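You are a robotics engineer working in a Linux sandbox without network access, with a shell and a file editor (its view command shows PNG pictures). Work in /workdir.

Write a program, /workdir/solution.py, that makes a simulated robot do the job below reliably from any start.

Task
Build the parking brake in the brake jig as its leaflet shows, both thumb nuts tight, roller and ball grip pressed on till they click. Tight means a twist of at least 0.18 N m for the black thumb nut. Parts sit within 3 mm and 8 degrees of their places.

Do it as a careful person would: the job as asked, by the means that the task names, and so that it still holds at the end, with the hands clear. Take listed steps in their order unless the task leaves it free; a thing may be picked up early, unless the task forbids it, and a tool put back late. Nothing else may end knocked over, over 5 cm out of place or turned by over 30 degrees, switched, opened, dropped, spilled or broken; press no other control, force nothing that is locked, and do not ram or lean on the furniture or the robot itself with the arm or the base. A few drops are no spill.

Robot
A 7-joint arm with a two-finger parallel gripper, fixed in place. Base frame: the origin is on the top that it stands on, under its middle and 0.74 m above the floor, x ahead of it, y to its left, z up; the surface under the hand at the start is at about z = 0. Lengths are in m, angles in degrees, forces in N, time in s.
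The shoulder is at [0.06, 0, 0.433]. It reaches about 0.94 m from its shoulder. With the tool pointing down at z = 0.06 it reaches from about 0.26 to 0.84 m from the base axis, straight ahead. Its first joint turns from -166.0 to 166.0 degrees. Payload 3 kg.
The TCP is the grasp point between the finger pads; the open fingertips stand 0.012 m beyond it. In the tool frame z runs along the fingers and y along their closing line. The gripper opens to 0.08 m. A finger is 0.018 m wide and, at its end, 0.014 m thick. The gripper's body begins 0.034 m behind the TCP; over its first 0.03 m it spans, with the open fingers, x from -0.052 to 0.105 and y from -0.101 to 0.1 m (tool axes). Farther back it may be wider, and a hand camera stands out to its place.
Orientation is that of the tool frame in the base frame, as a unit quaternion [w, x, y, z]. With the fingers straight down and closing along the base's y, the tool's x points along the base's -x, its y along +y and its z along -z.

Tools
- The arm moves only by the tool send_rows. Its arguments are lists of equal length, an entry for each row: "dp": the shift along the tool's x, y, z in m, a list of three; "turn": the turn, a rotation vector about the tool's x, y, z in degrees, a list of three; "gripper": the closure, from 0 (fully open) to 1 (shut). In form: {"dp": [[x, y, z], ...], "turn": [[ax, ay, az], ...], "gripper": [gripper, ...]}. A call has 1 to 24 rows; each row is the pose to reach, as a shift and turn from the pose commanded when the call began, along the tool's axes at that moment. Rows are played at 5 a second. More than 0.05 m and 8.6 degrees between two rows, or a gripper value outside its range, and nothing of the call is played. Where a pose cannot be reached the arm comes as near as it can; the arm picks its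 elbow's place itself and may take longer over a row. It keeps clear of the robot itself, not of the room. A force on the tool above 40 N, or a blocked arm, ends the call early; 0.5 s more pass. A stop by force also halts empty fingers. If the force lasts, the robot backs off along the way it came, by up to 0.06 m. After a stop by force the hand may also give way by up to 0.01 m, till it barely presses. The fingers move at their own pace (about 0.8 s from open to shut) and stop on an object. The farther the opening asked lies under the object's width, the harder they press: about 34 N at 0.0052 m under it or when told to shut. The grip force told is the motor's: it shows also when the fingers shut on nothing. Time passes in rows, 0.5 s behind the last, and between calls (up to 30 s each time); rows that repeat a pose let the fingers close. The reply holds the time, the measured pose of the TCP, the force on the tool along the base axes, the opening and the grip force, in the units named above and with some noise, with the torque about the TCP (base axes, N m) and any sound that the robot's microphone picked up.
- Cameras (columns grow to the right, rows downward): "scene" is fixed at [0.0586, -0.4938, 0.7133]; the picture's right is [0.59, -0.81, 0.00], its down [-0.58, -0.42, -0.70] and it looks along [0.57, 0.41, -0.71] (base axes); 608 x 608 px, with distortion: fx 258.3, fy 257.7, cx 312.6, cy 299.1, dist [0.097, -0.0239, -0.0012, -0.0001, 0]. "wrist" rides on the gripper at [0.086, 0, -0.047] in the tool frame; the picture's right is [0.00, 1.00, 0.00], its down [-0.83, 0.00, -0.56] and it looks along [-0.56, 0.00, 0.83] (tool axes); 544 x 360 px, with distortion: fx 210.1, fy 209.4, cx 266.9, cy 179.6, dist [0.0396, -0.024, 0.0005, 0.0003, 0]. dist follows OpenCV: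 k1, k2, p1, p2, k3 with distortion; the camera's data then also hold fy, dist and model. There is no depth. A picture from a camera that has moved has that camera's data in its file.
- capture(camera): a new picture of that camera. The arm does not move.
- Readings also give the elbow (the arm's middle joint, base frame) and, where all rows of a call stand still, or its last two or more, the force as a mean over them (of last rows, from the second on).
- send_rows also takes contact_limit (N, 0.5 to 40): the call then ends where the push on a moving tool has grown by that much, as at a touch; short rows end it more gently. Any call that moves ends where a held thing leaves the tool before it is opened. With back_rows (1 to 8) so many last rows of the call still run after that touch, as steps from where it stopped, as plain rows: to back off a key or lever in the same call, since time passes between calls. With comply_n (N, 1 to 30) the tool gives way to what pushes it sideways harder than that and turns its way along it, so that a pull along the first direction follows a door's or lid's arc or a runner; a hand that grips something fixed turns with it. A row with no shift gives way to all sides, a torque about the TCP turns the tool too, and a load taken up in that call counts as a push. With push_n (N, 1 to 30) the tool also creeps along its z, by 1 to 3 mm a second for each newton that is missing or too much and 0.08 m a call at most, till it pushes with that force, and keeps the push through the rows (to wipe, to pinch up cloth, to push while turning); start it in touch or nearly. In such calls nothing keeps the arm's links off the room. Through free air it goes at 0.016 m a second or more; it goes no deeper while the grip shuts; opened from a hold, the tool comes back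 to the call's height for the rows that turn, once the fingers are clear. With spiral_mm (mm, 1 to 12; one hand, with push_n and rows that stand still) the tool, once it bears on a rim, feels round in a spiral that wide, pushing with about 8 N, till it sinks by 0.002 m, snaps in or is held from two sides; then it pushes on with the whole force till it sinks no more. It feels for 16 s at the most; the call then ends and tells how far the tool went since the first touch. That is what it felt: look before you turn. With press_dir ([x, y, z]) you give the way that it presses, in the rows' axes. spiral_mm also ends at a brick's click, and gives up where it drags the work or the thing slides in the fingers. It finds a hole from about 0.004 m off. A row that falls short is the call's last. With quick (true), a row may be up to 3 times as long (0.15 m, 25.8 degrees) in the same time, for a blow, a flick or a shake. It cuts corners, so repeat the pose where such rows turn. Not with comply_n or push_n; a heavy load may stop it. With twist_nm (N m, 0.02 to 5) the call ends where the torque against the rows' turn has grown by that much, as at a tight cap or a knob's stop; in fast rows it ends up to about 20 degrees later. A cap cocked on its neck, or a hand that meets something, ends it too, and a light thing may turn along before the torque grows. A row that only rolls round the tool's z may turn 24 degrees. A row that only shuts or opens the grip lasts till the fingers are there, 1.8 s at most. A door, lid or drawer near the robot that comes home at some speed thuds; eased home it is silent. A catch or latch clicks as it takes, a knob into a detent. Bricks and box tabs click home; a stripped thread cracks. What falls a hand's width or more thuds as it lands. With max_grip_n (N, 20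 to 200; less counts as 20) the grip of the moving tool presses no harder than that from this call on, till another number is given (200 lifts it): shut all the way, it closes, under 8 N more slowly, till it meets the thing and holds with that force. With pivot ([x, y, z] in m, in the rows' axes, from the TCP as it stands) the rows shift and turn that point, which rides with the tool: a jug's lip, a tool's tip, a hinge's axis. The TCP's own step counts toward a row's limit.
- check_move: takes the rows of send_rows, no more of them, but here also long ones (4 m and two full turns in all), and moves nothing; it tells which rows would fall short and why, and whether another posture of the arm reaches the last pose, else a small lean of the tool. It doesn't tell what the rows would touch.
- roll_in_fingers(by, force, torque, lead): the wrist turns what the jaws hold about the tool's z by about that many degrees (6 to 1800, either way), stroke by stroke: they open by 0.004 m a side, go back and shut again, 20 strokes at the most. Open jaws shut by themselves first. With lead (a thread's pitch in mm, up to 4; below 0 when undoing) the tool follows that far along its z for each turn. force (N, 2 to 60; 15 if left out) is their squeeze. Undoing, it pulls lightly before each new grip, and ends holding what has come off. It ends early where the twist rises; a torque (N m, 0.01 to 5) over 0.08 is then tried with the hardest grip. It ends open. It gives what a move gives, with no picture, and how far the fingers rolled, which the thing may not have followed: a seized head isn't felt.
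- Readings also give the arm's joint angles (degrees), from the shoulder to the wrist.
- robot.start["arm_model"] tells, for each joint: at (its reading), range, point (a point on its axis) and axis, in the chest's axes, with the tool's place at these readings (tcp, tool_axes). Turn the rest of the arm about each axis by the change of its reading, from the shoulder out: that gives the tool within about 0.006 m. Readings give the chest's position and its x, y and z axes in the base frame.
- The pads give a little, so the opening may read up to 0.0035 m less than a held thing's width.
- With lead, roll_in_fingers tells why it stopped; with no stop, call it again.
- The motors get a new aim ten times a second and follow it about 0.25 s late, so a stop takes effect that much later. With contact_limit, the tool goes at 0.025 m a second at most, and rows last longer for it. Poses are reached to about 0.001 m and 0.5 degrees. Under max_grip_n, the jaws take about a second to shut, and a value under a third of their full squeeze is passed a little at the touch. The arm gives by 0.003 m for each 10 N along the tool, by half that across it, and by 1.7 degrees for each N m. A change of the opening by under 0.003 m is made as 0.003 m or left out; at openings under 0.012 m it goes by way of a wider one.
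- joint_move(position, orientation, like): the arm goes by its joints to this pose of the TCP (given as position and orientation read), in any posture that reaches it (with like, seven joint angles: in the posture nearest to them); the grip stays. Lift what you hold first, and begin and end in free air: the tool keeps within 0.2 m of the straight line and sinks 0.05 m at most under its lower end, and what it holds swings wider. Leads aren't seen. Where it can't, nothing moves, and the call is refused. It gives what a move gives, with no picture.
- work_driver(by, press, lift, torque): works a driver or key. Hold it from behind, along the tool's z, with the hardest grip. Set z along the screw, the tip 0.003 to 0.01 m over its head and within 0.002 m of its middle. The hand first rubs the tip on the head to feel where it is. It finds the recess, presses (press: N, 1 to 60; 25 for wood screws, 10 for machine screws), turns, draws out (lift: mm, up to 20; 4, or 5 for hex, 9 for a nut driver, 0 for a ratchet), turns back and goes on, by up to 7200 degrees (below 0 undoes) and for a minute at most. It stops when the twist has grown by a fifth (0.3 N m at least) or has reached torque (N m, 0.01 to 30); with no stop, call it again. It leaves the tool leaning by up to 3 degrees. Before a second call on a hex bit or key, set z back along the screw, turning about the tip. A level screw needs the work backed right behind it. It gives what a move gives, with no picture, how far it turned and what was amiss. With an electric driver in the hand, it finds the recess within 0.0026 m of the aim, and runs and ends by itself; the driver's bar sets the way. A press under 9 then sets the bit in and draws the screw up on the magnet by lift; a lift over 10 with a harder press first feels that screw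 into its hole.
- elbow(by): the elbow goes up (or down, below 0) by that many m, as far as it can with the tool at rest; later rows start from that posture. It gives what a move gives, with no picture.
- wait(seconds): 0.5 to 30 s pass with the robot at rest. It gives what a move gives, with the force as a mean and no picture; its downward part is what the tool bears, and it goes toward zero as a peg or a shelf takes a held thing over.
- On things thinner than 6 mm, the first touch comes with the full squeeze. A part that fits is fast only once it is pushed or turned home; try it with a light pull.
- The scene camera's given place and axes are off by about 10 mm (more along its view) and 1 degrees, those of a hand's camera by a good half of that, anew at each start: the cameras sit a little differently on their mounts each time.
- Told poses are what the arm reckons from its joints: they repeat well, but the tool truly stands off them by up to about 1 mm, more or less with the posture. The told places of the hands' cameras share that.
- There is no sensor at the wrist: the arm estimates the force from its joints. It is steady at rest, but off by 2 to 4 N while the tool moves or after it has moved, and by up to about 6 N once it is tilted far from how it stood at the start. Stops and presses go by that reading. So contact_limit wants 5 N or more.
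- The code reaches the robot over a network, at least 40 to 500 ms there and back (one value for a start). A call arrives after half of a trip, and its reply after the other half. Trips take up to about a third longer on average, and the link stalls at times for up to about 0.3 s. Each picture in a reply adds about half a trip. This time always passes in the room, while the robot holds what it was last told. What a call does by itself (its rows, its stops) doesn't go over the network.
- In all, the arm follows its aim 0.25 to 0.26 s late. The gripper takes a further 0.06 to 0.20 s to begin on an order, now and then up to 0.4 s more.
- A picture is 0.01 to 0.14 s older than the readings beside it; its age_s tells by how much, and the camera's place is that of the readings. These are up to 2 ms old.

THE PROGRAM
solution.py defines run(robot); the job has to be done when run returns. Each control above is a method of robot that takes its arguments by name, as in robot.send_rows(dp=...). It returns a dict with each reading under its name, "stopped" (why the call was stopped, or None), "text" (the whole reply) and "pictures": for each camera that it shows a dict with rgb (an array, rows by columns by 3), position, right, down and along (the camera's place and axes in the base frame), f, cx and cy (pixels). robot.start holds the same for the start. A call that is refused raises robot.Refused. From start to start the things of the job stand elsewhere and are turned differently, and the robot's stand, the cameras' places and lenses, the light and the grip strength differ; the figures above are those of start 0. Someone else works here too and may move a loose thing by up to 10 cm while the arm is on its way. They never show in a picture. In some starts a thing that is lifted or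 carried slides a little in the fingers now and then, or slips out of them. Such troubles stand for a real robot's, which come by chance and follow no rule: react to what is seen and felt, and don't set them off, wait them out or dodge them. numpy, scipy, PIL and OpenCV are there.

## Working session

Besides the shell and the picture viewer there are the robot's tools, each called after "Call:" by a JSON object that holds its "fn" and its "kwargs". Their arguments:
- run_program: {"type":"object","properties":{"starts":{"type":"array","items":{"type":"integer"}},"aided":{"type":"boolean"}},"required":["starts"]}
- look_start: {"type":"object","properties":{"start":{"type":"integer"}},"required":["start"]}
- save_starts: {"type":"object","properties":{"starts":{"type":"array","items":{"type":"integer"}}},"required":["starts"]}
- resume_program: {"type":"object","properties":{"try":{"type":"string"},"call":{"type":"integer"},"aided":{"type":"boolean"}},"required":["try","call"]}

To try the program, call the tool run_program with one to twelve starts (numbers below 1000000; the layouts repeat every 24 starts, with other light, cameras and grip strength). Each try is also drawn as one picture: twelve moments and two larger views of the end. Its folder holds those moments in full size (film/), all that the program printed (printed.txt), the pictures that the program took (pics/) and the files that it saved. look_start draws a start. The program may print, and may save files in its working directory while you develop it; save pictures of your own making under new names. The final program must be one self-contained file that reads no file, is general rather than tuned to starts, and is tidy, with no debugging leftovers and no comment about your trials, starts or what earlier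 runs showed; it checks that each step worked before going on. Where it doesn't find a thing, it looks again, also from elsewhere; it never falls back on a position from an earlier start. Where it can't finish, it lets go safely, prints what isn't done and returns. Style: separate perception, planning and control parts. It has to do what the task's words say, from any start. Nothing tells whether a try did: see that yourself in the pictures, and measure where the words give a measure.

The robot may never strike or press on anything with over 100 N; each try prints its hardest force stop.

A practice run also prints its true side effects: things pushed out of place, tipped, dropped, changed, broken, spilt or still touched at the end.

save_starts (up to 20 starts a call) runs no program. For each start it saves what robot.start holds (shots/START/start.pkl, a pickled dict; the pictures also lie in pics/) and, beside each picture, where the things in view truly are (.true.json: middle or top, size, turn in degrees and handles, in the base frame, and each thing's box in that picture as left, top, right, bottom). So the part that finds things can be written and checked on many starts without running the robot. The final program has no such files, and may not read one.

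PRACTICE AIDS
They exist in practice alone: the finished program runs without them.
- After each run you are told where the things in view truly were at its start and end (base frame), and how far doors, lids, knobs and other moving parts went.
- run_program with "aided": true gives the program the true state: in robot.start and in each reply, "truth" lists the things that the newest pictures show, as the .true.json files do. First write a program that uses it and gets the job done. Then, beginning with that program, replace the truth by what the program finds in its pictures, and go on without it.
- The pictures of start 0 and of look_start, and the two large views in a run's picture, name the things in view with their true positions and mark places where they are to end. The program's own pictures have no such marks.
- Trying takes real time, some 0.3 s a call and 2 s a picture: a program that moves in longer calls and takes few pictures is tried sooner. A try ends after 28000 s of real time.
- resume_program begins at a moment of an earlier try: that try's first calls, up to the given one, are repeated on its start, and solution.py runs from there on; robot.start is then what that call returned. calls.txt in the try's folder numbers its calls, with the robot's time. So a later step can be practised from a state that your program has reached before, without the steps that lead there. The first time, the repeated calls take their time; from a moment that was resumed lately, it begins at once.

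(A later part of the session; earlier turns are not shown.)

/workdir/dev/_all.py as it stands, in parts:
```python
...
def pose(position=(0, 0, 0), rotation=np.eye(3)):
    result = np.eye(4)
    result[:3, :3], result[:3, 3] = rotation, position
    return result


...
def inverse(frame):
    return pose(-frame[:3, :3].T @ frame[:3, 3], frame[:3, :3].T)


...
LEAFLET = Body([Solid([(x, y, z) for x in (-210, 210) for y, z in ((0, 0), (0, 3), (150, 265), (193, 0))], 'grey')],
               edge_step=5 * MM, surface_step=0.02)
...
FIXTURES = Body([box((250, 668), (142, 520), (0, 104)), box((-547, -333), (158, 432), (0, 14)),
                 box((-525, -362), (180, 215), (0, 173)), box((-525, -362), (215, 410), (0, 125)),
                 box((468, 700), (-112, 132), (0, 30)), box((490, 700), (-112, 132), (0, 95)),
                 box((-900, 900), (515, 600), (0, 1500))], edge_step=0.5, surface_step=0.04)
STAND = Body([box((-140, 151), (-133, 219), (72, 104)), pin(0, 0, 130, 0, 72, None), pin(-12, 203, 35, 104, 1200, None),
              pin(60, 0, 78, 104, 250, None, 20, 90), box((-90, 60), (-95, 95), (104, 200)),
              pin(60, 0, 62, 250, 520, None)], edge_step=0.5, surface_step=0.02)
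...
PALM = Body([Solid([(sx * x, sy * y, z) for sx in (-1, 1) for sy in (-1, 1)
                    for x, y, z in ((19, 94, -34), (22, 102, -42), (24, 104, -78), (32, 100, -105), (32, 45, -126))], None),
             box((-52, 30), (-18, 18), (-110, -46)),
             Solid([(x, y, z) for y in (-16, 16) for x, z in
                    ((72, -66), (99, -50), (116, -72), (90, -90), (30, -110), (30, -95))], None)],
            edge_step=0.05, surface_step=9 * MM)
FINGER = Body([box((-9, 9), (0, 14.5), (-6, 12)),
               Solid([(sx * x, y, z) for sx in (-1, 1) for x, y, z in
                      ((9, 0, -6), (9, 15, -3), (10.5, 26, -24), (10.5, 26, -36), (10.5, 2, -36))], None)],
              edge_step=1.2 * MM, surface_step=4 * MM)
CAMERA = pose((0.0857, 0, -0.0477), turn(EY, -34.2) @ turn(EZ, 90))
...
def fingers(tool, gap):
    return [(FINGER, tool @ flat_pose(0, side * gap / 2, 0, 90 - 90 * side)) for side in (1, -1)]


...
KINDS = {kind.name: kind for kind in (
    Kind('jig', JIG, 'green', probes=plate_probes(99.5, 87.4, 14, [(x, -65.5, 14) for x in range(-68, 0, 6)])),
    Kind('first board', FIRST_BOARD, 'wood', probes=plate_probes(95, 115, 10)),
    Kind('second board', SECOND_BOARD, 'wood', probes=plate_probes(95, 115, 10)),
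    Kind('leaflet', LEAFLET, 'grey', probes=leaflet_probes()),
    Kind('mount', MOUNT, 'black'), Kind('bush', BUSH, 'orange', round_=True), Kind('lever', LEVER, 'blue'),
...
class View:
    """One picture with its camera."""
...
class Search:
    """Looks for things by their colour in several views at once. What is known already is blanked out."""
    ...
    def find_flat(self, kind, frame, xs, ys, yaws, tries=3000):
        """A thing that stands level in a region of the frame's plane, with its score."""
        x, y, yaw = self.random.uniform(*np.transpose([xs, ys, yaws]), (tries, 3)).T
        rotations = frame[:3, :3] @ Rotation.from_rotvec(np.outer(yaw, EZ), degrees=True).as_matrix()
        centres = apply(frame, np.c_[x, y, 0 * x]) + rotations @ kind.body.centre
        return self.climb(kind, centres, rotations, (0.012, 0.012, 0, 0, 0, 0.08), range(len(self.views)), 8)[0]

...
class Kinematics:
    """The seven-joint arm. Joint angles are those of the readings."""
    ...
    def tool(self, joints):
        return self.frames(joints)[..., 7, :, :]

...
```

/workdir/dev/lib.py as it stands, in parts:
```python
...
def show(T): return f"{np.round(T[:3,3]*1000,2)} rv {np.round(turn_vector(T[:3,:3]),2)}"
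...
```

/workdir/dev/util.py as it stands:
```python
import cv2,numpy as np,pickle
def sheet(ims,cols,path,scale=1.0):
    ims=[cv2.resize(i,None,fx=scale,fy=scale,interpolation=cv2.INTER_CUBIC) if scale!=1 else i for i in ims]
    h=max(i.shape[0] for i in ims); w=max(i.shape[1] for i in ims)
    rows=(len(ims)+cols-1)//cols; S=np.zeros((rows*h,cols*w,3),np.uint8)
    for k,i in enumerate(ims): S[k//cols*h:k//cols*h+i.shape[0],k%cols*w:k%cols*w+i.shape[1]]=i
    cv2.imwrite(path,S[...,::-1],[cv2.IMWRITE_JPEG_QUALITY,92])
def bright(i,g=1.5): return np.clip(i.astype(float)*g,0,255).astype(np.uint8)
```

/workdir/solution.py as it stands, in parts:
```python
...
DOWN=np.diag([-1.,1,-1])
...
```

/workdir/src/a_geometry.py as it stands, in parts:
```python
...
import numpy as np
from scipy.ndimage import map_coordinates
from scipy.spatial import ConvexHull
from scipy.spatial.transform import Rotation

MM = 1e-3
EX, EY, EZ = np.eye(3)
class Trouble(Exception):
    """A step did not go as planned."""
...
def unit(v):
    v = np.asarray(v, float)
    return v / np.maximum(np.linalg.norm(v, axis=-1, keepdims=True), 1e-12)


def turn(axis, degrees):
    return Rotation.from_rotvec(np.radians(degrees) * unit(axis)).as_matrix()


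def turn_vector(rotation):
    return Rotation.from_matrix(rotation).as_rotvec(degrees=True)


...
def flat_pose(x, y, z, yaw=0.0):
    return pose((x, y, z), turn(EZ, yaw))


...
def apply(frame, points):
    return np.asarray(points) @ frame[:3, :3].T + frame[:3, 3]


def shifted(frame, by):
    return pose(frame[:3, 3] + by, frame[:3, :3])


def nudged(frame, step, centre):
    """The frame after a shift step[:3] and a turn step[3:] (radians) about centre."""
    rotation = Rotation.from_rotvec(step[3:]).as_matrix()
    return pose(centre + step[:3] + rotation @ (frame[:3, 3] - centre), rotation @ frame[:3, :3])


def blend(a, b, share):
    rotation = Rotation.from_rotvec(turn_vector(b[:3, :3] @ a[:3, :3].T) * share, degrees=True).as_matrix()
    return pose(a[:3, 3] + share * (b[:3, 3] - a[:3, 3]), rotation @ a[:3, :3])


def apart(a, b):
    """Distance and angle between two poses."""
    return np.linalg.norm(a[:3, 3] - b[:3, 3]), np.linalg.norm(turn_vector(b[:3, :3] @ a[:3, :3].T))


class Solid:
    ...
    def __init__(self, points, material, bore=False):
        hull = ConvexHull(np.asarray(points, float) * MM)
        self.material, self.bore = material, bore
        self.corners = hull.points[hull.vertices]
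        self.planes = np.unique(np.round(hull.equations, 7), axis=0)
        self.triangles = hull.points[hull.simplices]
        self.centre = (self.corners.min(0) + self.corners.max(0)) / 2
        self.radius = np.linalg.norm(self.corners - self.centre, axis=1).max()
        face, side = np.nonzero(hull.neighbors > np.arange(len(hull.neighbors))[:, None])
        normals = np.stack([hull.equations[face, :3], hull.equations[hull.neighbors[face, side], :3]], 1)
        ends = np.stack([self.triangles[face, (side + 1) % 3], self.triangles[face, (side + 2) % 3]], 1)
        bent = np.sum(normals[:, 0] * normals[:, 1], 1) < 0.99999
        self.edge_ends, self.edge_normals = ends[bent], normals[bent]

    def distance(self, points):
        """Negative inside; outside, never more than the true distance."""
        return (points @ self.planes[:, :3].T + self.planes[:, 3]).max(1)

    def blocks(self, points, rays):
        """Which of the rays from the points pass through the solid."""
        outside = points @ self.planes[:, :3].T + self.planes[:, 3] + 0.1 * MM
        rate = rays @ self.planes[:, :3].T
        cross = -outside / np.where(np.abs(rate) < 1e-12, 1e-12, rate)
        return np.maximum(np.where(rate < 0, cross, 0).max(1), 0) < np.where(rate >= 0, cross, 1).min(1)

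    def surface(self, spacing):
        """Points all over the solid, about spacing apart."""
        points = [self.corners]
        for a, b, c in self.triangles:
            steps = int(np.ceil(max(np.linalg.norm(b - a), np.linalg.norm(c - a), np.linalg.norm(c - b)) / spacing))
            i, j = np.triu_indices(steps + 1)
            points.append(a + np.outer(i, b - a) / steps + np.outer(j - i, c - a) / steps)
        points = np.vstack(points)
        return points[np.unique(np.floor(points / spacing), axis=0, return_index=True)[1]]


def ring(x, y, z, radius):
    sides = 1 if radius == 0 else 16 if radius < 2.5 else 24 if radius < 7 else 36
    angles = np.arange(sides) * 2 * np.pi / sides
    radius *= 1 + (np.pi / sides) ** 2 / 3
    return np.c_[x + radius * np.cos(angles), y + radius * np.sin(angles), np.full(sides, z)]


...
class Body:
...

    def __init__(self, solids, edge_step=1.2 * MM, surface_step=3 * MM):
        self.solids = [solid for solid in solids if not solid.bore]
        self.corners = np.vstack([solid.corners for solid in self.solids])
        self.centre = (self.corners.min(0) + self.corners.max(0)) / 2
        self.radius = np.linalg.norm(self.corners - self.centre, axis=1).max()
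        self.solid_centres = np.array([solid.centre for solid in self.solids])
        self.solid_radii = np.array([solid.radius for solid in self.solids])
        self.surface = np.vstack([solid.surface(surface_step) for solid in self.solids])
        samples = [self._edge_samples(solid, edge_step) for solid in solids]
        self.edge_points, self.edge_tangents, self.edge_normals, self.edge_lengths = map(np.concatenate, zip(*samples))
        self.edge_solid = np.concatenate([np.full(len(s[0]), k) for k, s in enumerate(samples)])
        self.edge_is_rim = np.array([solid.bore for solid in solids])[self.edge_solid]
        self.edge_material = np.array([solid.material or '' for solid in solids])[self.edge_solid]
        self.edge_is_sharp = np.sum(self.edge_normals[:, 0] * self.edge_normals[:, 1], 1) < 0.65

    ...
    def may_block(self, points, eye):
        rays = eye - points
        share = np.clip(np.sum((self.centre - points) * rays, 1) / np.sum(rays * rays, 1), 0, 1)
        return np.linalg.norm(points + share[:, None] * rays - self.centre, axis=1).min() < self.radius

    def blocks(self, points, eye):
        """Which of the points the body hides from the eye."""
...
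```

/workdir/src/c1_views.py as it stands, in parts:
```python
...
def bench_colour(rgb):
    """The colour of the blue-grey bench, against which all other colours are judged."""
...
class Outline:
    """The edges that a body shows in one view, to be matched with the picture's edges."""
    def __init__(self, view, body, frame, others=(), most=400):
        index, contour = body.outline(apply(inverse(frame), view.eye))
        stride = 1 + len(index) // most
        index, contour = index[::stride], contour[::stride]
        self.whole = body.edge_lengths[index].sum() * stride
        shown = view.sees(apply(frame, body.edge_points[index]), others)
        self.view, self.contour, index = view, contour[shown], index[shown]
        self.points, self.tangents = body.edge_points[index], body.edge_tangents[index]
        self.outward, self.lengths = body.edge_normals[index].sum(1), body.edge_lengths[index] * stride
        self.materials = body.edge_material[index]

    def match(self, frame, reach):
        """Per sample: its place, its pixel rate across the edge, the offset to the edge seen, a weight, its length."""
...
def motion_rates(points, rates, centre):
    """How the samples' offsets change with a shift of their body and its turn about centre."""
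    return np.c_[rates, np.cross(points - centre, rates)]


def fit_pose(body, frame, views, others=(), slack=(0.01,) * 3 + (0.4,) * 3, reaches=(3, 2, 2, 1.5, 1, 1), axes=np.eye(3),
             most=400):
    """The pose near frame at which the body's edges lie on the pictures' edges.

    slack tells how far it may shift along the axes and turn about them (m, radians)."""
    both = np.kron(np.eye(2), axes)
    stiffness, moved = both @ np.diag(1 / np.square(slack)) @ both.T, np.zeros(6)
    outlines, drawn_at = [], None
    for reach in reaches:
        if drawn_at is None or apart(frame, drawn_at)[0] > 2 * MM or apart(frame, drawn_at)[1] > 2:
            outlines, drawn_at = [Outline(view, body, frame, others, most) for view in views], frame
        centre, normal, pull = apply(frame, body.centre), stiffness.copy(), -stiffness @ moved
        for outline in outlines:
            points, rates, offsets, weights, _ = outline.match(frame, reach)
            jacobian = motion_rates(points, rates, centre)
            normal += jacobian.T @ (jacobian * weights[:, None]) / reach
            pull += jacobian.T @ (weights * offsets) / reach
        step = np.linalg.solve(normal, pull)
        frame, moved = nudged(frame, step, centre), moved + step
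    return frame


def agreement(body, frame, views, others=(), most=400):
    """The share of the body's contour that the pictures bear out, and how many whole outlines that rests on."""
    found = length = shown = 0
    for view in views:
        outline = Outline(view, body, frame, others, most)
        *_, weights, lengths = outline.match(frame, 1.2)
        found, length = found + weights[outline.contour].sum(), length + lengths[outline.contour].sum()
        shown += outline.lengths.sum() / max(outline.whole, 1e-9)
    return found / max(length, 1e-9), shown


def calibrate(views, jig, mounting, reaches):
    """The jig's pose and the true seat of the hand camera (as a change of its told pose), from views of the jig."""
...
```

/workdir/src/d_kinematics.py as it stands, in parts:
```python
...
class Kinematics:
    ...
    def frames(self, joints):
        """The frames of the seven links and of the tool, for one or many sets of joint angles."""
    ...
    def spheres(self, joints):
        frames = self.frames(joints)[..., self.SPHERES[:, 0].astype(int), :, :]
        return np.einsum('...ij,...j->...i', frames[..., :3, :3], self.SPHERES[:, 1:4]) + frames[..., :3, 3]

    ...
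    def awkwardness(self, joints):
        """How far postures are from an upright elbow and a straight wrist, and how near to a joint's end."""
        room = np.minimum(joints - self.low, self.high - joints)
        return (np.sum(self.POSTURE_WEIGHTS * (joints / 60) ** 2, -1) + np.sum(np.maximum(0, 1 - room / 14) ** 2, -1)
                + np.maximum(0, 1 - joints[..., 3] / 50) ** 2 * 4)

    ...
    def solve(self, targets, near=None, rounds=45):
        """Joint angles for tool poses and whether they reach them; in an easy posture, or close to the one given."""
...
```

View /workdir/dev/v/a.jpg

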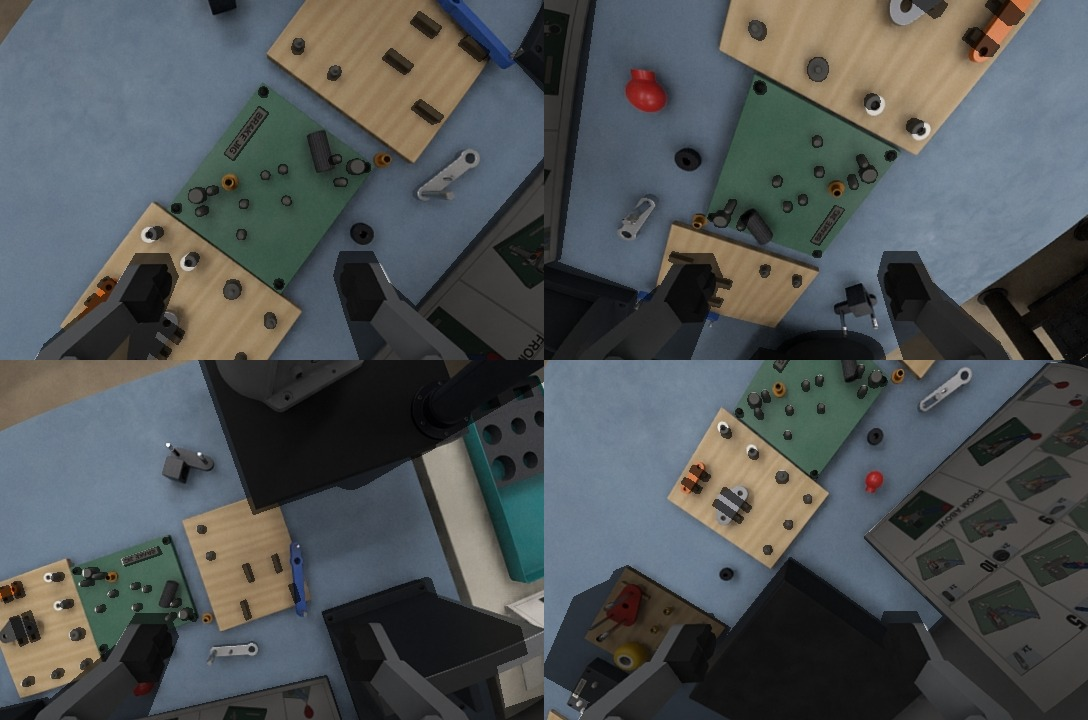

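```bash
cd /workdir/dev && cat > t3.py <<'E'
from lib import *
L=pickle.load(open('/workdir/runs/006_start6/log.pkl','rb')); st=pickle.load(open('../shots/6/start.pkl','rb')); K=Kinematics(st)
for l in L[:50:4]:
    w,x,y,z=l['quat']; T=pose(l['pos'],Rotation.from_quat([x,y,z,w]).as_matrix()); v=View(l['pic'],np.ones(3))
    print(show(inverse(T)@v.told@inverse(CAMERA)),'  FK',show(inverse(T)@K.tool(np.array(l['q']))),l['pos'])
print({k:v for k,v in st.items() if k not in('pictures','text')})
E
OMP_NUM_THREADS=1 python3 t3.py; cat lib0.py; head -30 ../runs/010_start36/calls.txt | cut -c1-200
```

```text
[-0.05  0.5  -0.17] rv [ 0.02 -0.03 -0.1 ]   FK [ 0.16 -0.08  0.35] rv [ 0.09  0.11 -0.01] [0.449, 0.2901, 0.2573]
[ 0.47  0.47 -0.01] rv [-0.11  0.   -0.05]   FK [ 0.35 -0.09  0.16] rv [-0.03 -0.03 -0.11] [0.3865, 0.3217, 0.1491]
[ 0.1  -0.54  0.11] rv [0.1  0.   0.02]   FK [ 0.59 -0.53 -0.03] rv [ 0.09  0.07 -0.  ] [0.3663, 0.3575, 0.1311]
[-0.09  0.42 -0.03] rv [-0.11 -0.09 -0.  ]   FK [ 0.06 -0.65  0.18] rv [ 0.06 -0.    0.01] [0.2442, 0.0866, 0.1027]
[-0.11  0.28 -0.24] rv [-0.05 -0.08 -0.06]   FK [-0.93 -0.09 -0.5 ] rv [-0.04 -0.06  0.05] [0.2847, 0.4546, 0.0905]
[-0.93  0.39 -0.23] rv [-0.05 -0.12  0.01]   FK [-0.47 -0.19 -0.23] rv [ 0.   -0.05  0.13] [0.1136, 0.3608, 0.1027]
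[-0.02  0.75 -0.22] rv [-0.17  0.01 -0.11]   FK [ 0.09 -0.52  0.26] rv [ 0.01  0.08 -0.11] [0.4518, 0.2376, 0.0896]
[ 0.08  0.39 -0.17] rv [-0.09 -0.03 -0.08]   FK [ 0.24 -0.36  0.37] rv [ 0.01  0.06 -0.03] [0.4074, 0.4086, 0.0772]
[-0.11  0.21  0.08] rv [-0.06 -0.11 -0.01]   FK [0.84 0.18 0.37] rv [ 0.02  0.02 -0.05] [0.4641, 0.4556, 0.085]
[0.1  0.73 0.04] rv [-0.05 -0.02 -0.03]   FK [-0.32  0.52 -0.  ] rv [ 0.   -0.    0.04] [0.3586, 0.3041, 0.0939]
[ 0.23  0.33 -0.34] rv [-0.14 -0.01  0.01]   FK [ 0.11 -0.26  0.18] rv [ 0.01 -0.01 -0.04] [0.5527, 0.2552, 0.0933]
[-0.02  0.26  0.19] rv [-0.17  0.02  0.08]   FK [ 0.58 -0.    0.36] rv [-0.06  0.09  0.1 ] [0.6544, 0.1994, 0.0916]
[ 0.3   0.54 -0.03] rv [-0.    0.03  0.03]   FK [0.8  0.51 0.03] rv [0.1  0.09 0.01] [0.6531, 0.2677, 0.0898]
{'stopped': None, 'time': 0.0, 'position': [0.3532, 0.4207, 0.2529], 'orientation': [0.0, 0.0, 1.0, 0.0], 'force': [0.0, 0.0, 0.0], 'moment': [0.0, 0.0, 0.0], 'finger_gap': 0.08, 'gripper_force': 0.0, 'joint angles': [53.1, 10.4, 2.0, 134.9, -0.7, 34.7, 55.6], 'elbow': [0.1412, 0.1121, 0.7289], 'chest position': [0.0001, -0.0001, 0.4331], 'chest axes': [[1.0, 0.0, 0.0], [0.0, 1.0, 0.0], [0.0, 0.0, 1.0]], 'arm_model': {'at': [53.13, 10.43, 1.96, 134.88, -0.66, 34.72, 55.57], 'range': [[-164.0, 164.0], [-99.0, 99.0], [-164.0, 164.0], [6.0, 174.0], [-164.0, 164.0], [-33.0, 179.0], [-209.0, 119.0]], 'point': [[0.06, 0.0, 0.0], [0.06, 0.0, 0.0], [0.0943, 0.0458, 0.3108], [0.1407, 0.1123, 0.2959], [0.3034, 0.3481, 0.0271], [0.3034, 0.3481, 0.0271], [0.3531, 0.4206, -0.0799]], 'axis': [[0.0, 0.0, 1.0], [-0.8, 0.6, 0.0], [0.1086, 0.1448, 0.9835], [-0.8198, 0.5727, 0.0062], [0.3218, 0.4696, -0.8222], [-0.8252, 0.5649, -0.0004], [0.0, -0.0006, -1.0]], 'slides': [False, False, False, False, False,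 False, False], 'tcp': [0.3531, 0.4206, -0.1799], 'tool_axes': [[-1.0, -0.0007, 0.0], [-0.0007, 1.0, -0.0006], [0.0, -0.0006, -1.0]]}}
import numpy as np, cv2, json, pickle
from scipy.spatial.transform import Rotation as Rot

def quat_R(q):
    return Rot.from_quat([q[1],q[2],q[3],q[0]]).as_matrix()
def R_quat(R):
    x,y,z,w=Rot.from_matrix(R).as_quat(); return [float(w),float(x),float(y),float(z)]
def Rz(a): return Rot.from_euler('z',a,degrees=True).as_matrix()
DOWN=np.array([[-1.,0,0],[0,1,0],[0,0,-1]])
CAM_P=np.array([0.086,0,-0.047])
CAM_R=np.array([[0,1,0],[-0.827,0,-0.562],[-0.562,0,0.827]]).T
class Arm:
    def __init__(s,robot):
        s.r=robot; s.last=robot.start
        s.p=np.array(s.last['position']); s.R=quat_R(s.last['orientation']); s.g=0.0
    def sync(s):
        s.p=np.array(s.last['position']); s.R=quat_R(s.last['orientation'])
    def move(s,p,R=None,g=None,step=0.045,astep=8,hold=0,**kw):
        R=s.R if R is None else R; g=s.g if g is None else g
        p=np.array(p,float)
        rv=Rot.from_matrix(s.R.T@R).as_rotvec(degrees=True)
        n=max(1,int(np.ceil(max(np.linalg.norm(p-s.p)/step,np.linalg.norm(rv)/astep))))
        P=[(s.p+(p-s.p)*k/n,s.R@Rot.from_rotvec(rv*k/n,degrees=True).as_matrix()) for k in range(1,n+1)]
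        P+= [P[-1]]*hold
        while P:
            c,P=P[:24],P[24:]
            s.last=s.r.send_rows(dp=[(s.R.T@(a-s.p)).tolist() for a,b in c],turn=[Rot.from_matrix(s.R.T@b).as_rotvec(degrees=True).tolist() for a,b in c],gripper=[g]*len(c),**kw)
            s.p,s.R=c[-1]; s.g=g
            if s.last['stopped']:
                print('STOP',s.last['text']); s.sync(); break
        return s.last
    def jmove(s,p,R,**kw):
        s.last=s.r.joint_move(position=list(map(float,p)),orientation=R_quat(R),**kw); s.p=np.array(p,float); s.R=R
        return s.last
def cam_pose(pos,along,down):
    a=np.array(along,float);a/=np.linalg.norm(a); d=np.array(down,float); d-=a*(d@a); d/=np.linalg.norm(d)
    Rc=np.c_[np.cross(d,a),d,a]
    R=Rc@CAM_R.T; R=Rot.from_matrix(R).as_matrix()
    return np.array(pos)-R@CAM_P,R
1 2.3 s joint_move
2 2.5 s capture
3 5.5 s joint_move
4 5.6 s capture
5 8.2 s joint_move
6 8.3 s capture
7 11.8 s joint_move
8 12.0 s capture
9 15.9 s joint_move
10 16.0 s capture
11 19.5 s joint_move
12 19.7 s capture
13 22.2 s joint_move
14 22.3 s capture
15 24.2 s joint_move
16 24.4 s capture
17 26.4 s joint_move
18 26.5 s capture
19 28.6 s joint_move
20 28.7 s capture
21 30.8 s joint_move
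22 30.9 s capture
```

```bash
cd /workdir && python3 - <<'E'
p='/workdir/src/a_geometry.py'; s=open(p).read()
s=s.replace("from scipy.spatial import ConvexHull\n","from scipy.spatial import ConvexHull, cKDTree\n").replace("from scipy.ndimage import map_coordinates\n","")
s=s.replace('''        self.radius = np.linalg.norm(self.corners - self.centre, axis=1).max()
        face, side''','''        self.radius = np.linalg.norm(self.corners - self.centre, axis=1).max()
        self.large = self.radius > 0.1
        face, side''')
s=s.replace("return (points @ self.planes[:, :3].T + self.planes[:, 3]).max(1)","return (points @ self.planes[:, :3].T + self.planes[:, 3]).max(-1)")
s=s.replace('''        """Points all over the solid, about spacing apart."""
        points = [self.corners]
''','''        """Points all over the solid, about spacing apart; of a large solid, along its edges only."""
        if self.large:
            spacing = self.radius / 25
            return np.vstack([np.linspace(a, b, 2 + int(np.linalg.norm(b - a) / spacing)) for a, b in self.edge_ends])
        points = [self.corners]
''')
s=s.replace("sides = 1 if radius == 0 else 16 if radius < 2.5 else 24 if radius < 7 else 36","sides = 16 if radius < 2.5 or radius > 30 else 24 if radius < 7 else 36")
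s=s.replace("surface_step=3 * MM):","surface_step=2.5 * MM):")
open(p,'w').write(s)

p='/workdir/src/c1_views.py'; s=open(p).read()
a=s.index("def fit_pose("); b=s.index("def agreement(")
s=s[:a]+'''def fit_motion(group, views, others=(), slack=(0.01,) * 3 + (0.4,) * 3, reaches=(3, 2, 2, 1.5, 1, 1), axes=np.eye(3),
               centre=None, most=400):
    """The rigid motion that lays the edges of a group of (body, pose) on the pictures' edges.

    slack tells how far the group may shift along the axes and turn about them (m, radians). Outlines may also swell
    by a fraction of a pixel, so that a thing's apparent size doesn't count for more than it can."""
    centre = apply(group[0][1], group[0][0].centre) if centre is None else centre
    basis = np.eye(7)
    basis[:3, :3] = basis[3:6, 3:6] = axes
    stiffness, moved = basis @ np.diag(1 / np.square([*slack, 0.15])) @ basis.T, np.zeros(7)
    motion, outlines, drawn_at = np.eye(4), [], None
    for reach in reaches:
        now = motion @ pose(centre)
        if drawn_at is None or apart(now, drawn_at)[0] > 2 * MM or apart(now, drawn_at)[1] > 2:
            placed, drawn_at = [(body, motion @ frame) for body, frame in group], now
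            outlines = [(Outline(view, *placed[k], placed[:k] + placed[k + 1:] + list(others), most), group[k][1])
                        for view in views for k in range(len(group))]
        normal, pull = stiffness.copy(), -stiffness @ moved
        for outline, frame in outlines:
            points, rates, offsets, weights, _ = outline.match(motion @ frame, reach)
            jacobian = np.c_[motion_rates(points, rates, now[:3, 3]), outline.contour | outline.rim]
            normal += jacobian.T @ (jacobian * weights[:, None]) / reach
            pull += jacobian.T @ (weights * (offsets - jacobian[:, 6] * moved[6])) / reach
        step = np.linalg.solve(normal, pull)
        motion, moved = nudged(motion, step[:6], now[:3, 3]), moved + step
    return motion


def fit_pose(body, frame, views, others=(), **options):
    return fit_motion([(body, frame)], views, others, **options) @ frame


'''+s[b:]
s=s.replace('''        self.outward, self.lengths = body.edge_normals[index].sum(1), body.edge_lengths[index] * stride
        self.materials = body.edge_material[index]''','''        self.materials, self.rim = body.edge_material[index], body.edge_is_rim[index]
        self.outward = body.edge_normals[index].sum(1)
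        self.outward[self.rim] *= (-1, -1, 0)
        self.lengths = body.edge_lengths[index] * stride''')
open(p,'w').write(s)
E
git init -q . 2>/dev/null; mv src/d_kinematics.py src/d1_kinematics.py
cat > src/d2_room.py <<'E'


# ======================================================================================================================
# Planning: room for the hand, and ways through it
# ======================================================================================================================

class Room:
    """How much room the hand, the arm and a held part have among some things (body, pose) and over the bench."""
    PALM_MARGIN, ARM_MARGIN, PLENTY = 3 * MM, 8 * MM, 0.03

    def __init__(self, things):
        self.things = things
        self.large = [(solid, inverse(frame)) for body, frame in things for solid in body.solids if solid.large]
        self.points = np.vstack([apply(frame, body.surface) for body, frame in things])
        self.tree = cKDTree(self.points)

    def from_large(self, points, near=0.06):
        """The distance of points from the bench and from the large solids."""
        room, flat = points[..., 2].copy(), points.reshape(-1, 3)
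        middle = (flat.min(0) + flat.max(0)) / 2
        for solid, back in self.large:
            if solid.distance(apply(back, middle)) < np.linalg.norm(flat.max(0) - middle) + near:
                room = np.minimum(room, solid.distance(apply(back, points)))
        return room

    def for_points(self, points):
        return np.minimum(self.from_large(points), self.tree.query(points, distance_upper_bound=0.12)[0])

    def for_hand(self, tools, gaps):
        gaps = np.broadcast_to(gaps, len(tools))
        batches = [self._for_hand(tools[k:k + 100], gaps[k:k + 100]) for k in range(0, len(tools), 100)]
        return np.concatenate(batches or [[]])

    def _for_hand(self, tools, gaps):
        axes, places = tools[:, :3, :3], tools[:, None, :3, 3]
        tips = FINGER.corners + gaps[:, None, None] / 2 * EY
        tips = np.concatenate([tips, tips * (1, -1, 1)], 1) @ axes.transpose(0, 2, 1) + places
        palms = PALM.corners @ axes.transpose(0, 2, 1) + places
        room = np.minimum(self.from_large(tips).min(1), self.from_large(palms).min(1) - self.PALM_MARGIN)
        corners = np.concatenate([tips, palms], 1).reshape(-1, 3)
        near = np.all((self.points > corners.min(0) - self.PLENTY) & (self.points < corners.max(0) + self.PLENTY), 1)
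        return np.minimum(room, hand_distance((self.points[near] - places) @ axes, gaps, self.PALM_MARGIN))

    def for_arm(self, kinematics, joints):
        return (self.for_points(kinematics.spheres(joints)) - kinematics.SPHERES[:, 4]).min(-1) - self.ARM_MARGIN

    def for_part(self, body, frames):
        points = body.surface[::1 + len(body.surface) // 150]
        return self.for_points(points @ frames[:, :3, :3].transpose(0, 2, 1) + frames[:, None, :3, 3]).min(1)


def hand_distance(points, gaps, palm_margin):
    """How near sets of points, each in the frame of its tool, come to the hand; up to Room.PLENTY."""
    room = np.full(len(points), Room.PLENTY)
    points = points.astype(np.float32)
    points[..., 1] = np.abs(points[..., 1])
    for body, shifts, margin in ((FINGER, gaps / 2, 0), (PALM, 0 * gaps, palm_margin)):
        for solid in body.solids:
            low, high = solid.corners.min(0) - Room.PLENTY, solid.corners.max(0) + Room.PLENTY
            rows, columns = np.nonzero((points[..., 2] > low[2]) & (points[..., 2] < high[2])
                                       & (points[..., 0] > low[0]) & (points[..., 0] < high[0])
                                       & (points[..., 1] < high[1] + shifts[:, None]))
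            np.minimum.at(room, rows, solid.distance(points[rows, columns] - shifts[rows, None] * EY) - margin)
    return room


class Pilot:
    """Plans the arm's postures, its ways and its viewpoints."""
    TRAVEL_WEIGHTS = np.array([1.0, 1.0, 0.7, 0.7, 0.5, 0.5, 0.35]) / 90

    def __init__(self, start):
        self.kinematics = Kinematics(start)

    def travel(self, a, b):
        return np.linalg.norm((a - b) * self.TRAVEL_WEIGHTS, axis=-1)

    def postures(self, room, tools):
        """Joint angles for tool poses, and their awkwardness; infinite where the arm can't get there."""
        if not len(tools):
            return np.zeros((0, 7)), np.zeros(0)
        joints, reached = self.kinematics.solve(tools)
        reached &= (room.for_arm(self.kinematics, joints) > 0) & (self.kinematics.margin(joints) > 4)
        return joints, np.where(reached, self.kinematics.awkwardness(joints), np.inf)

    def follow(self, room, joints, tools):
        """The posture after the tool has gone through these poses, or None if the arm can't follow."""
        for tool in tools:
            joints, reached = self.kinematics.solve(tool, joints)
            if not reached[0] or self.kinematics.margin(joints)[0] < 3 or room.for_arm(self.kinematics, joints)[0] < 0:
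                return None
            joints = joints[0]
        return joints

    def leg_is_free(self, room, a, b, gap, load):
        """Whether the even turn of the joints from a to b keeps clear; it may be as tight as its ends are."""
        shares = np.linspace(0, 1, 4 + int(np.abs(b - a).max() / 4))
        joints = a + shares[:, None] * (b - a)
        tools = self.kinematics.tool(joints)
        free = np.minimum(room.for_hand(tools, gap), room.for_arm(self.kinematics, joints))
        if load:
            free = np.minimum(free, room.for_part(load[0], tools @ load[1]))
        gone = np.cumsum(np.r_[0, np.linalg.norm(np.diff(tools[:, :3, 3], axis=0), axis=1)])
        wanted = np.minimum(free[0] + 0.1 * gone, free[-1] + 0.1 * (gone[-1] - gone)) - 1 * MM
        return np.all(free >= np.minimum(wanted, 0.018))

    def route(self, room, start, goal, gap, load=None):
        """Postures that lead from start to goal; load is a held body with its pose in the tool."""
        def raised(joints, rise):
            tool = self.kinematics.tool(joints)
            outward = tool[:3, 3] * (1, 1, 0) - self.kinematics.shoulder * (1, 1, 0)
            inward = np.clip(0.5 - np.linalg.norm(outward), -0.5 * rise, 0.5 * rise) * unit(outward)
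            return self.kinematics.solve(shifted(tool, rise * EZ + inward), joints)[0][0]

        def ways():
            yield [goal]
            for rise in (0.04, 0.09, 0.16, 0.25):
                yield [raised((start + goal) / 2, rise), goal]
                yield [raised(start, rise), raised(goal, rise), goal]
                yield [raised(start, rise), raised((start + goal) / 2, 1.3 * rise), raised(goal, rise), goal]

        for way in ways():
            if all(self.leg_is_free(room, a, b, gap, load) for a, b in zip([start] + way, way)):
                return way
        return None

    def viewpoints(self, room, target, distances, leans, gap):
        """Postures in which the camera looks at the target, leaning so far from the vertical: joints, eyes, costs."""
        aim = CAMERA[:3, :3] @ unit((0, -0.12, 1))
        choices = list(itertools.product(range(len(distances)), range(len(leans)), range(0, 360, 30)))
        axes = np.array([turn(EZ, yaw) @ DOWN @ turn(EY, 41 - leans[k]) for _, k, yaw in choices])
        eyes = target - np.array([distances[k] for k, _, _ in choices])[:, None] * (axes @ aim)
        tools = np.array([pose(eye - rotation @ CAMERA[:3, 3], rotation) for eye, rotation in zip(eyes, axes)])
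        free = room.for_hand(tools, gap) > 0.018
        joints, costs = self.postures(room, tools[free])
        costs += np.array([0.6 * near + 0.35 * lean for near, lean, _ in choices])[free]
        return joints[costs < np.inf], eyes[free][costs < np.inf], costs[costs < np.inf]
E
cat > src/e1_arm.py <<'E'


# ======================================================================================================================
# Control: the arm
# ======================================================================================================================

class Arm:
    """The robot's calls in terms of poses."""
    FULL_GAP = 0.08

    def __init__(self, robot):
        self.robot, self.reading, self.closure = robot, robot.start, 1 - robot.start['finger_gap'] / self.FULL_GAP

    @property
    def tool(self):
        w, x, y, z = self.reading['orientation']
        return pose(self.reading['position'], Rotation.from_quat([x, y, z, w]).as_matrix())

    @property
    def joints(self):
        return np.array(self.reading['joint angles'])

    @property
    def gap(self):
        return self.reading['finger_gap']

    @property
    def force(self):
        return np.array(self.reading['force'])

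    def call(self, name, **arguments):
        try:
            self.reading = getattr(self.robot, name)(**arguments)
        except self.robot.Refused as refusal:
            raise Trouble(f'the robot refused a move ({refusal})') from refusal
        return self.reading

    def picture(self):
        return self.robot.capture(camera='wrist')['pictures']['wrist']

    def rest(self, seconds=0.5):
        return self.call('wait', seconds=seconds)

    def rows(self, tools, **options):
        """Plays up to 24 poses of the tool; tells whether the call was stopped."""
        steps = inverse(self.tool) @ np.asarray(tools)
        return bool(self.call('send_rows', dp=steps[:, :3, 3].tolist(), turn=turn_vector(steps[:, :3, :3]).tolist(),
                              gripper=[self.closure] * len(steps), **options)['stopped'])

    def line(self, target, step=0.015, **options):
        """Moves the tool along a straight line, step by step; tells whether it was stopped on the way."""
        while True:
            start = self.tool
            distance, angle = apart(start, target)
            count = int(np.ceil(max(distance / step, angle / 5, 1)))
            if self.rows([blend(start, target, k / count) for k in range(1, min(count, 24) + 1)], **options):
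                return True
            if count <= 24:
                return False
            if apart(self.tool, start)[0] < 6 * step and apart(self.tool, start)[1] < 30:
                return True

    def set_gap(self, gap):
        self.closure = float(np.clip(1 - gap / self.FULL_GAP, 0, 1))
        self.rows([self.tool])

    def swing(self, tool, joints):
        x, y, z, w = Rotation.from_matrix(tool[:3, :3]).as_quat().tolist()
        if self.call('joint_move', position=tool[:3, 3].tolist(), orientation=[w, x, y, z], like=joints.tolist())['stopped']:
            raise Trouble('the arm was stopped on its way')
E
cat > src/c3_world.py <<'E'


class Thing:
    """One thing in the scene, as last seen. Its pose is None while it is lost."""

    def __init__(self, name):
        self.kind, self.pose, self.built, self.open_end_known = KINDS[name], None, False, False

    @property
    def body(self):
        return self.kind.body

    @property
    def centre(self):
        return apply(self.pose, self.body.centre)


class World:
    """What is known of the scene."""
    PART_NAMES = ('link', 'cover', 'collar', 'collar', 'lever', 'ball grip', 'bush', 'bush', 'mount', 'roller',
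                  'thumb nut', 'thumb nut', 'shoe arm')

    def __init__(self):
        self.jig, self.leaflet = Thing('jig'), Thing('leaflet')
        self.boards = [Thing('first board'), Thing('second board')]
        self.parts = [Thing(name) for name in self.PART_NAMES]

    def shapes(self, without=()):
        """All known things as (body, pose)."""
        things = [self.jig, self.leaflet] + self.boards + self.parts
        shapes = [(thing.body, thing.pose) for thing in things if thing.pose is not None and thing not in without]
        return shapes + [(STAND, np.eye(4))] + ([] if self.jig.pose is None else [(FIXTURES, self.jig.pose)])

    def assembly(self):
        return [self.jig] + [part for part in self.parts if part.built]
E
cat > src/f1_eyes.py <<'E'


# ======================================================================================================================
# Control: moving about and looking
# ======================================================================================================================

class Station:
    """The robot at its bench: it moves about safely and keeps the world up to date from its pictures."""
    BENCH_XS, BENCH_YS = (-0.52, 0.47), (-0.4, 0.32)

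    def __init__(self, robot):
        self.arm, self.pilot, self.world = Arm(robot), Pilot(robot.start), World()
        self.bench, self.mounting = None, np.eye(4)
        self.held, self.held_at = None, None

    def room(self, *without):
        return Room(self.world.shapes(without + (self.held,)))

    def go(self, joints, room=None):
        """Takes the arm to a posture; tells whether there was a free way."""
        load = self.held and (self.held.body, self.held_at)
        way = self.pilot.route(room or self.room(), self.arm.joints, joints, self.arm.gap, load)
        for goal in way or ():
            start = self.arm.joints
            count = int(np.ceil(max(self.pilot.travel(start, goal) / 0.9, 1)))
            for posture in np.linspace(start, goal, count + 1)[1:]:
                self.arm.swing(self.pilot.kinematics.tool(posture), posture)
        return way is not None

    def view(self):
        self.arm.rest()
        picture = self.arm.picture()
        if self.bench is None:
            self.bench = bench_colour(picture['rgb'])
        view = View(picture, self.bench, self.mounting)
        view.hand = fingers(view.told @ inverse(CAMERA), self.arm.gap)
        return view

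    def look(self, target, distances, leans, count=1, earlier=(), subject=None):
        """Up to count views of the target, from directions well apart; where there is a subject, it has to show."""
        room, views = self.room(), []
        joints, eyes, costs = self.pilot.viewpoints(room, target, distances, leans, self.arm.gap)
        points = target[None] if subject is None else apply(subject.pose, subject.kind.inside[:20])
        for body, frame in self.world.shapes([subject] + (self.world.parts if subject is None else [])):
            for k, eye in enumerate(eyes):
                local = apply(inverse(frame), points), apply(inverse(frame), eye)
                if (subject or body in (STAND, FIXTURES, LEAFLET)) and body.may_block(*local):
                    costs[k] += 5 * body.blocks(*local).mean()
        while len(views) < count and np.any(costs < np.inf):
            alike = sum(np.maximum(0, 1 - np.linalg.norm(unit(eyes - target) - unit(view.eye - target), axis=1) / 0.9)
                        for view in [*earlier, *views])
            best = np.argmin(costs + 0.5 * self.pilot.travel(joints, self.arm.joints) + 5 * alike)
            costs[best] = np.inf
            if self.go(joints[best], room):
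                views.append(self.view())
        return views

    def find_jig(self):
        """Finds the jig from high above, then measures it and the hand camera's seat from closer by."""
        world = self.world
        for bearing in (13, -25, 50, -60, 90):
            views = self.look(turn(EZ, bearing) @ (0.43, 0, 0), (0.52,), (7, 0, 15))
            score, frame = Search(views).find_flat(world.jig.kind, turn_frame(bearing), (0.15, 0.75), (-0.5, 0.5),
                                                   (-180, 180), 25000) if views else (0, None)
            if score > 0.45:
                break
        else:
            raise Trouble('the jig was not found')
        world.jig.pose = frame
        world.leaflet.pose = frame @ flat_pose(-0.04, 0.17, 0)
        views += self.look(frame[:3, 3], (0.25, 0.3), (30, 40, 20), 4)
        views += self.look(frame[:3, 3], (0.22, 0.28), (5,), 2, views)
        world.jig.pose, self.mounting = calibrate(views, frame, self.mounting, (8, 6, 4, 3, 2, 2, 1.5, 1, 1, 1))
        return views

    def survey(self):
        """Views that cover the whole bench round the jig."""
        stops = [(x, y) for y, xs in ((0.13, (-0.36, -0.18, 0, 0.18, 0.36)), (-0.03, (0.36, 0.18, -0.18, -0.36)),
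                                      (-0.19, (-0.3, -0.1, 0.1, 0.3))) for x in xs]
        return [view for x, y in stops
                for view in self.look(apply(self.world.jig.pose, (x, y, 0.01)), (0.27, 0.33), (5, 20, -10, 35))]
E
sed -i 's/turn_frame(bearing)/flat_pose(0, 0, 0, bearing)/' src/f1_eyes.py
cat > dev/mk.sh <<'E'
#!/bin/bash
# mk.sh main.py : build solution.py from src + a dev main
cd /workdir; cat src/*.py "$@" > solution.py; python3 -c "import ast;ast.parse(open('solution.py').read())"
E
chmod +x dev/mk.sh
cat > dev/e4.py <<'E'

import pickle,time
def run(robot):
    t=time.process_time(); S=Station(robot); LOG=[]; pic=robot.capture
    def picture():
        c=pic(camera='wrist'); LOG.append(dict(pic=c['pictures']['wrist'],truth=c.get('truth'),tool=S.arm.tool,q=S.arm.joints)); return c['pictures']['wrist']
    S.arm.picture=picture
    v=S.find_jig(); n=len(v); v+=S.survey()
    pickle.dump((S.world.jig.pose,S.mounting,S.bench,n,LOG),open('log.pkl','wb')); print(n,len(v),round(time.process_time()-t,1))
E
dev/mk.sh dev/e4.py
cat > dev/fake.py <<'E'
"""kinematic stand-in for the robot (no pictures): catches crashes offline"""
from lib import *
class Fake:
    class Refused(Exception): pass
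    def __init__(s,k):
        s.start=pickle.load(open(f'/workdir/shots/{k%24}/start.pkl','rb')); s.r=dict(s.start); s.K=Kinematics(s.start); s.n=0
    def _set(s,T,q):
        x,y,z,w=Rotation.from_matrix(T[:3,:3]).as_quat(); s.r={**s.r,'position':list(T[:3,3]),'orientation':[w,x,y,z],'joint angles':list(q)}; s.T=T; s.n+=1; return s.r
    def joint_move(s,position,orientation,like): return s._set(s.K.tool(np.array(like)),like)
    def wait(s,seconds): return s.r
    def capture(s,camera):
        C=s.T@CAMERA; return {'pictures':{'wrist':{**s.start['pictures']['wrist'],'position':C[:3,3],'right':C[:3,0],'down':C[:3,1],'along':C[:3,2]}}}
E
cat > dev/t4.py <<'E'
from fake import *
cal=pickle.load(open('cal.pkl','rb'))
for s in (24,26,27,29,39,40):
    t=time.time(); R=Fake(s); S=Station(R); J=cal[s][1]; v=S.look(turn(EZ,13)@(.43,0,0),(.52,),(7,0,15)); S.world.jig.pose=J; S.world.leaflet.pose=J@flat_pose(-.04,.17,0)
    v+=S.look(J[:3,3],(.25,.3),(30,40,20),4); v+=S.look(J[:3,3],(.22,.28),(5,),2,v); n=len(v); v+=S.survey()
    print(s,n,len(v),R.n,round(time.time()-t,1),[tuple(np.round(apply(inverse(J),w.eye)*100).astype(int).tolist()) for w in v])
E
cd dev; OMP_NUM_THREADS=1 python3 t4.py
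```

```text
24 7 20 30 1.0 [(-20, -4, 52), (5, -5, 24), (-8, 8, 22), (3, 11, 22), (-2, -7, 24), (2, 2, 22), (1, 3, 22), (-39, 10, 28), (-22, 14, 28), (-4, 14, 28), (14, 14, 28), (39, 16, 28), (39, 0, 28), (19, 1, 28), (-19, 1, 28), (-37, 1, 28), (-33, -16, 28), (-14, -18, 28), (-1, -16, 26), (33, -16, 28)]
26 7 20 26 0.8 [(-18, 14, 52), (-5, -5, 24), (8, 8, 22), (3, -11, 22), (-8, 8, 22), (3, -1, 22), (3, 1, 22), (-32, 14, 28), (-14, 14, 28), (4, 14, 28), (21, 10, 28), (35, 9, 28), (37, -7, 28), (22, -4, 28), (-15, 0, 28), (-33, 0, 28), (-27, -9, 26), (-7, -16, 28), (13, -16, 28), (31, -15, 28)]
27 7 20 20 0.8 [(1, -14, 52), (-6, -4, 24), (9, 6, 22), (6, -10, 22), (-6, 10, 22), (0, 3, 22), (3, 2, 22), (-32, 13, 28), (-14, 13, 28), (4, 13, 28), (20, 9, 28), (36, 9, 28), (36, -7, 28), (21, -5, 28), (-15, -1, 28), (-27, 2, 26), (-27, -17, 28), (-7, -17, 28), (13, -17, 28), (30, -15, 28)]
29 7 20 29 1.0 [(-22, 19, 52), (-1, -3, 25), (0, -3, 25), (-3, 0, 25), (1, -3, 25), (3, 2, 22), (2, 3, 22), (-36, 18, 34), (-18, 10, 28), (0, 10, 28), (21, 15, 28), (40, 13, 28), (39, -1, 28), (21, -1, 28), (-18, 1, 28), (-38, 0, 28), (-34, -17, 28), (-16, -10, 26), (13, -17, 28), (33, -17, 28)]
39 7 20 21 1.2 [(15, 19, 52), (6, -4, 24), (-10, 6, 22), (5, 10, 22), (-6, -10, 22), (-3, 2, 22), (-4, 0, 28), (-38, 9, 28), (-22, 13, 28), (-4, 13, 28), (14, 13, 28), (32, 15, 28), (36, 1, 28), (18, 1, 28), (-20, 0, 28), (-36, 1, 28), (-34, -17, 28), (-19, -14, 26), (5, -10, 26), (25, -10, 26)]
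40 7 20 31 1.1 [(5, 18, 52), (3, -6, 24), (-7, 11, 27), (7, 0, 24), (-12, 7, 27), (-3, 0, 22), (-2, -4, 28), (-34, 14, 28), (-22, 13, 28), (-4, 13, 28), (14, 13, 28), (34, 16, 28), (38, 0, 28), (20, 0, 28), (-20, 0, 28), (-38, 0, 28), (-34, -17, 28), (-10, -15, 28), (1, -14, 26), (30, -8, 26)]
```

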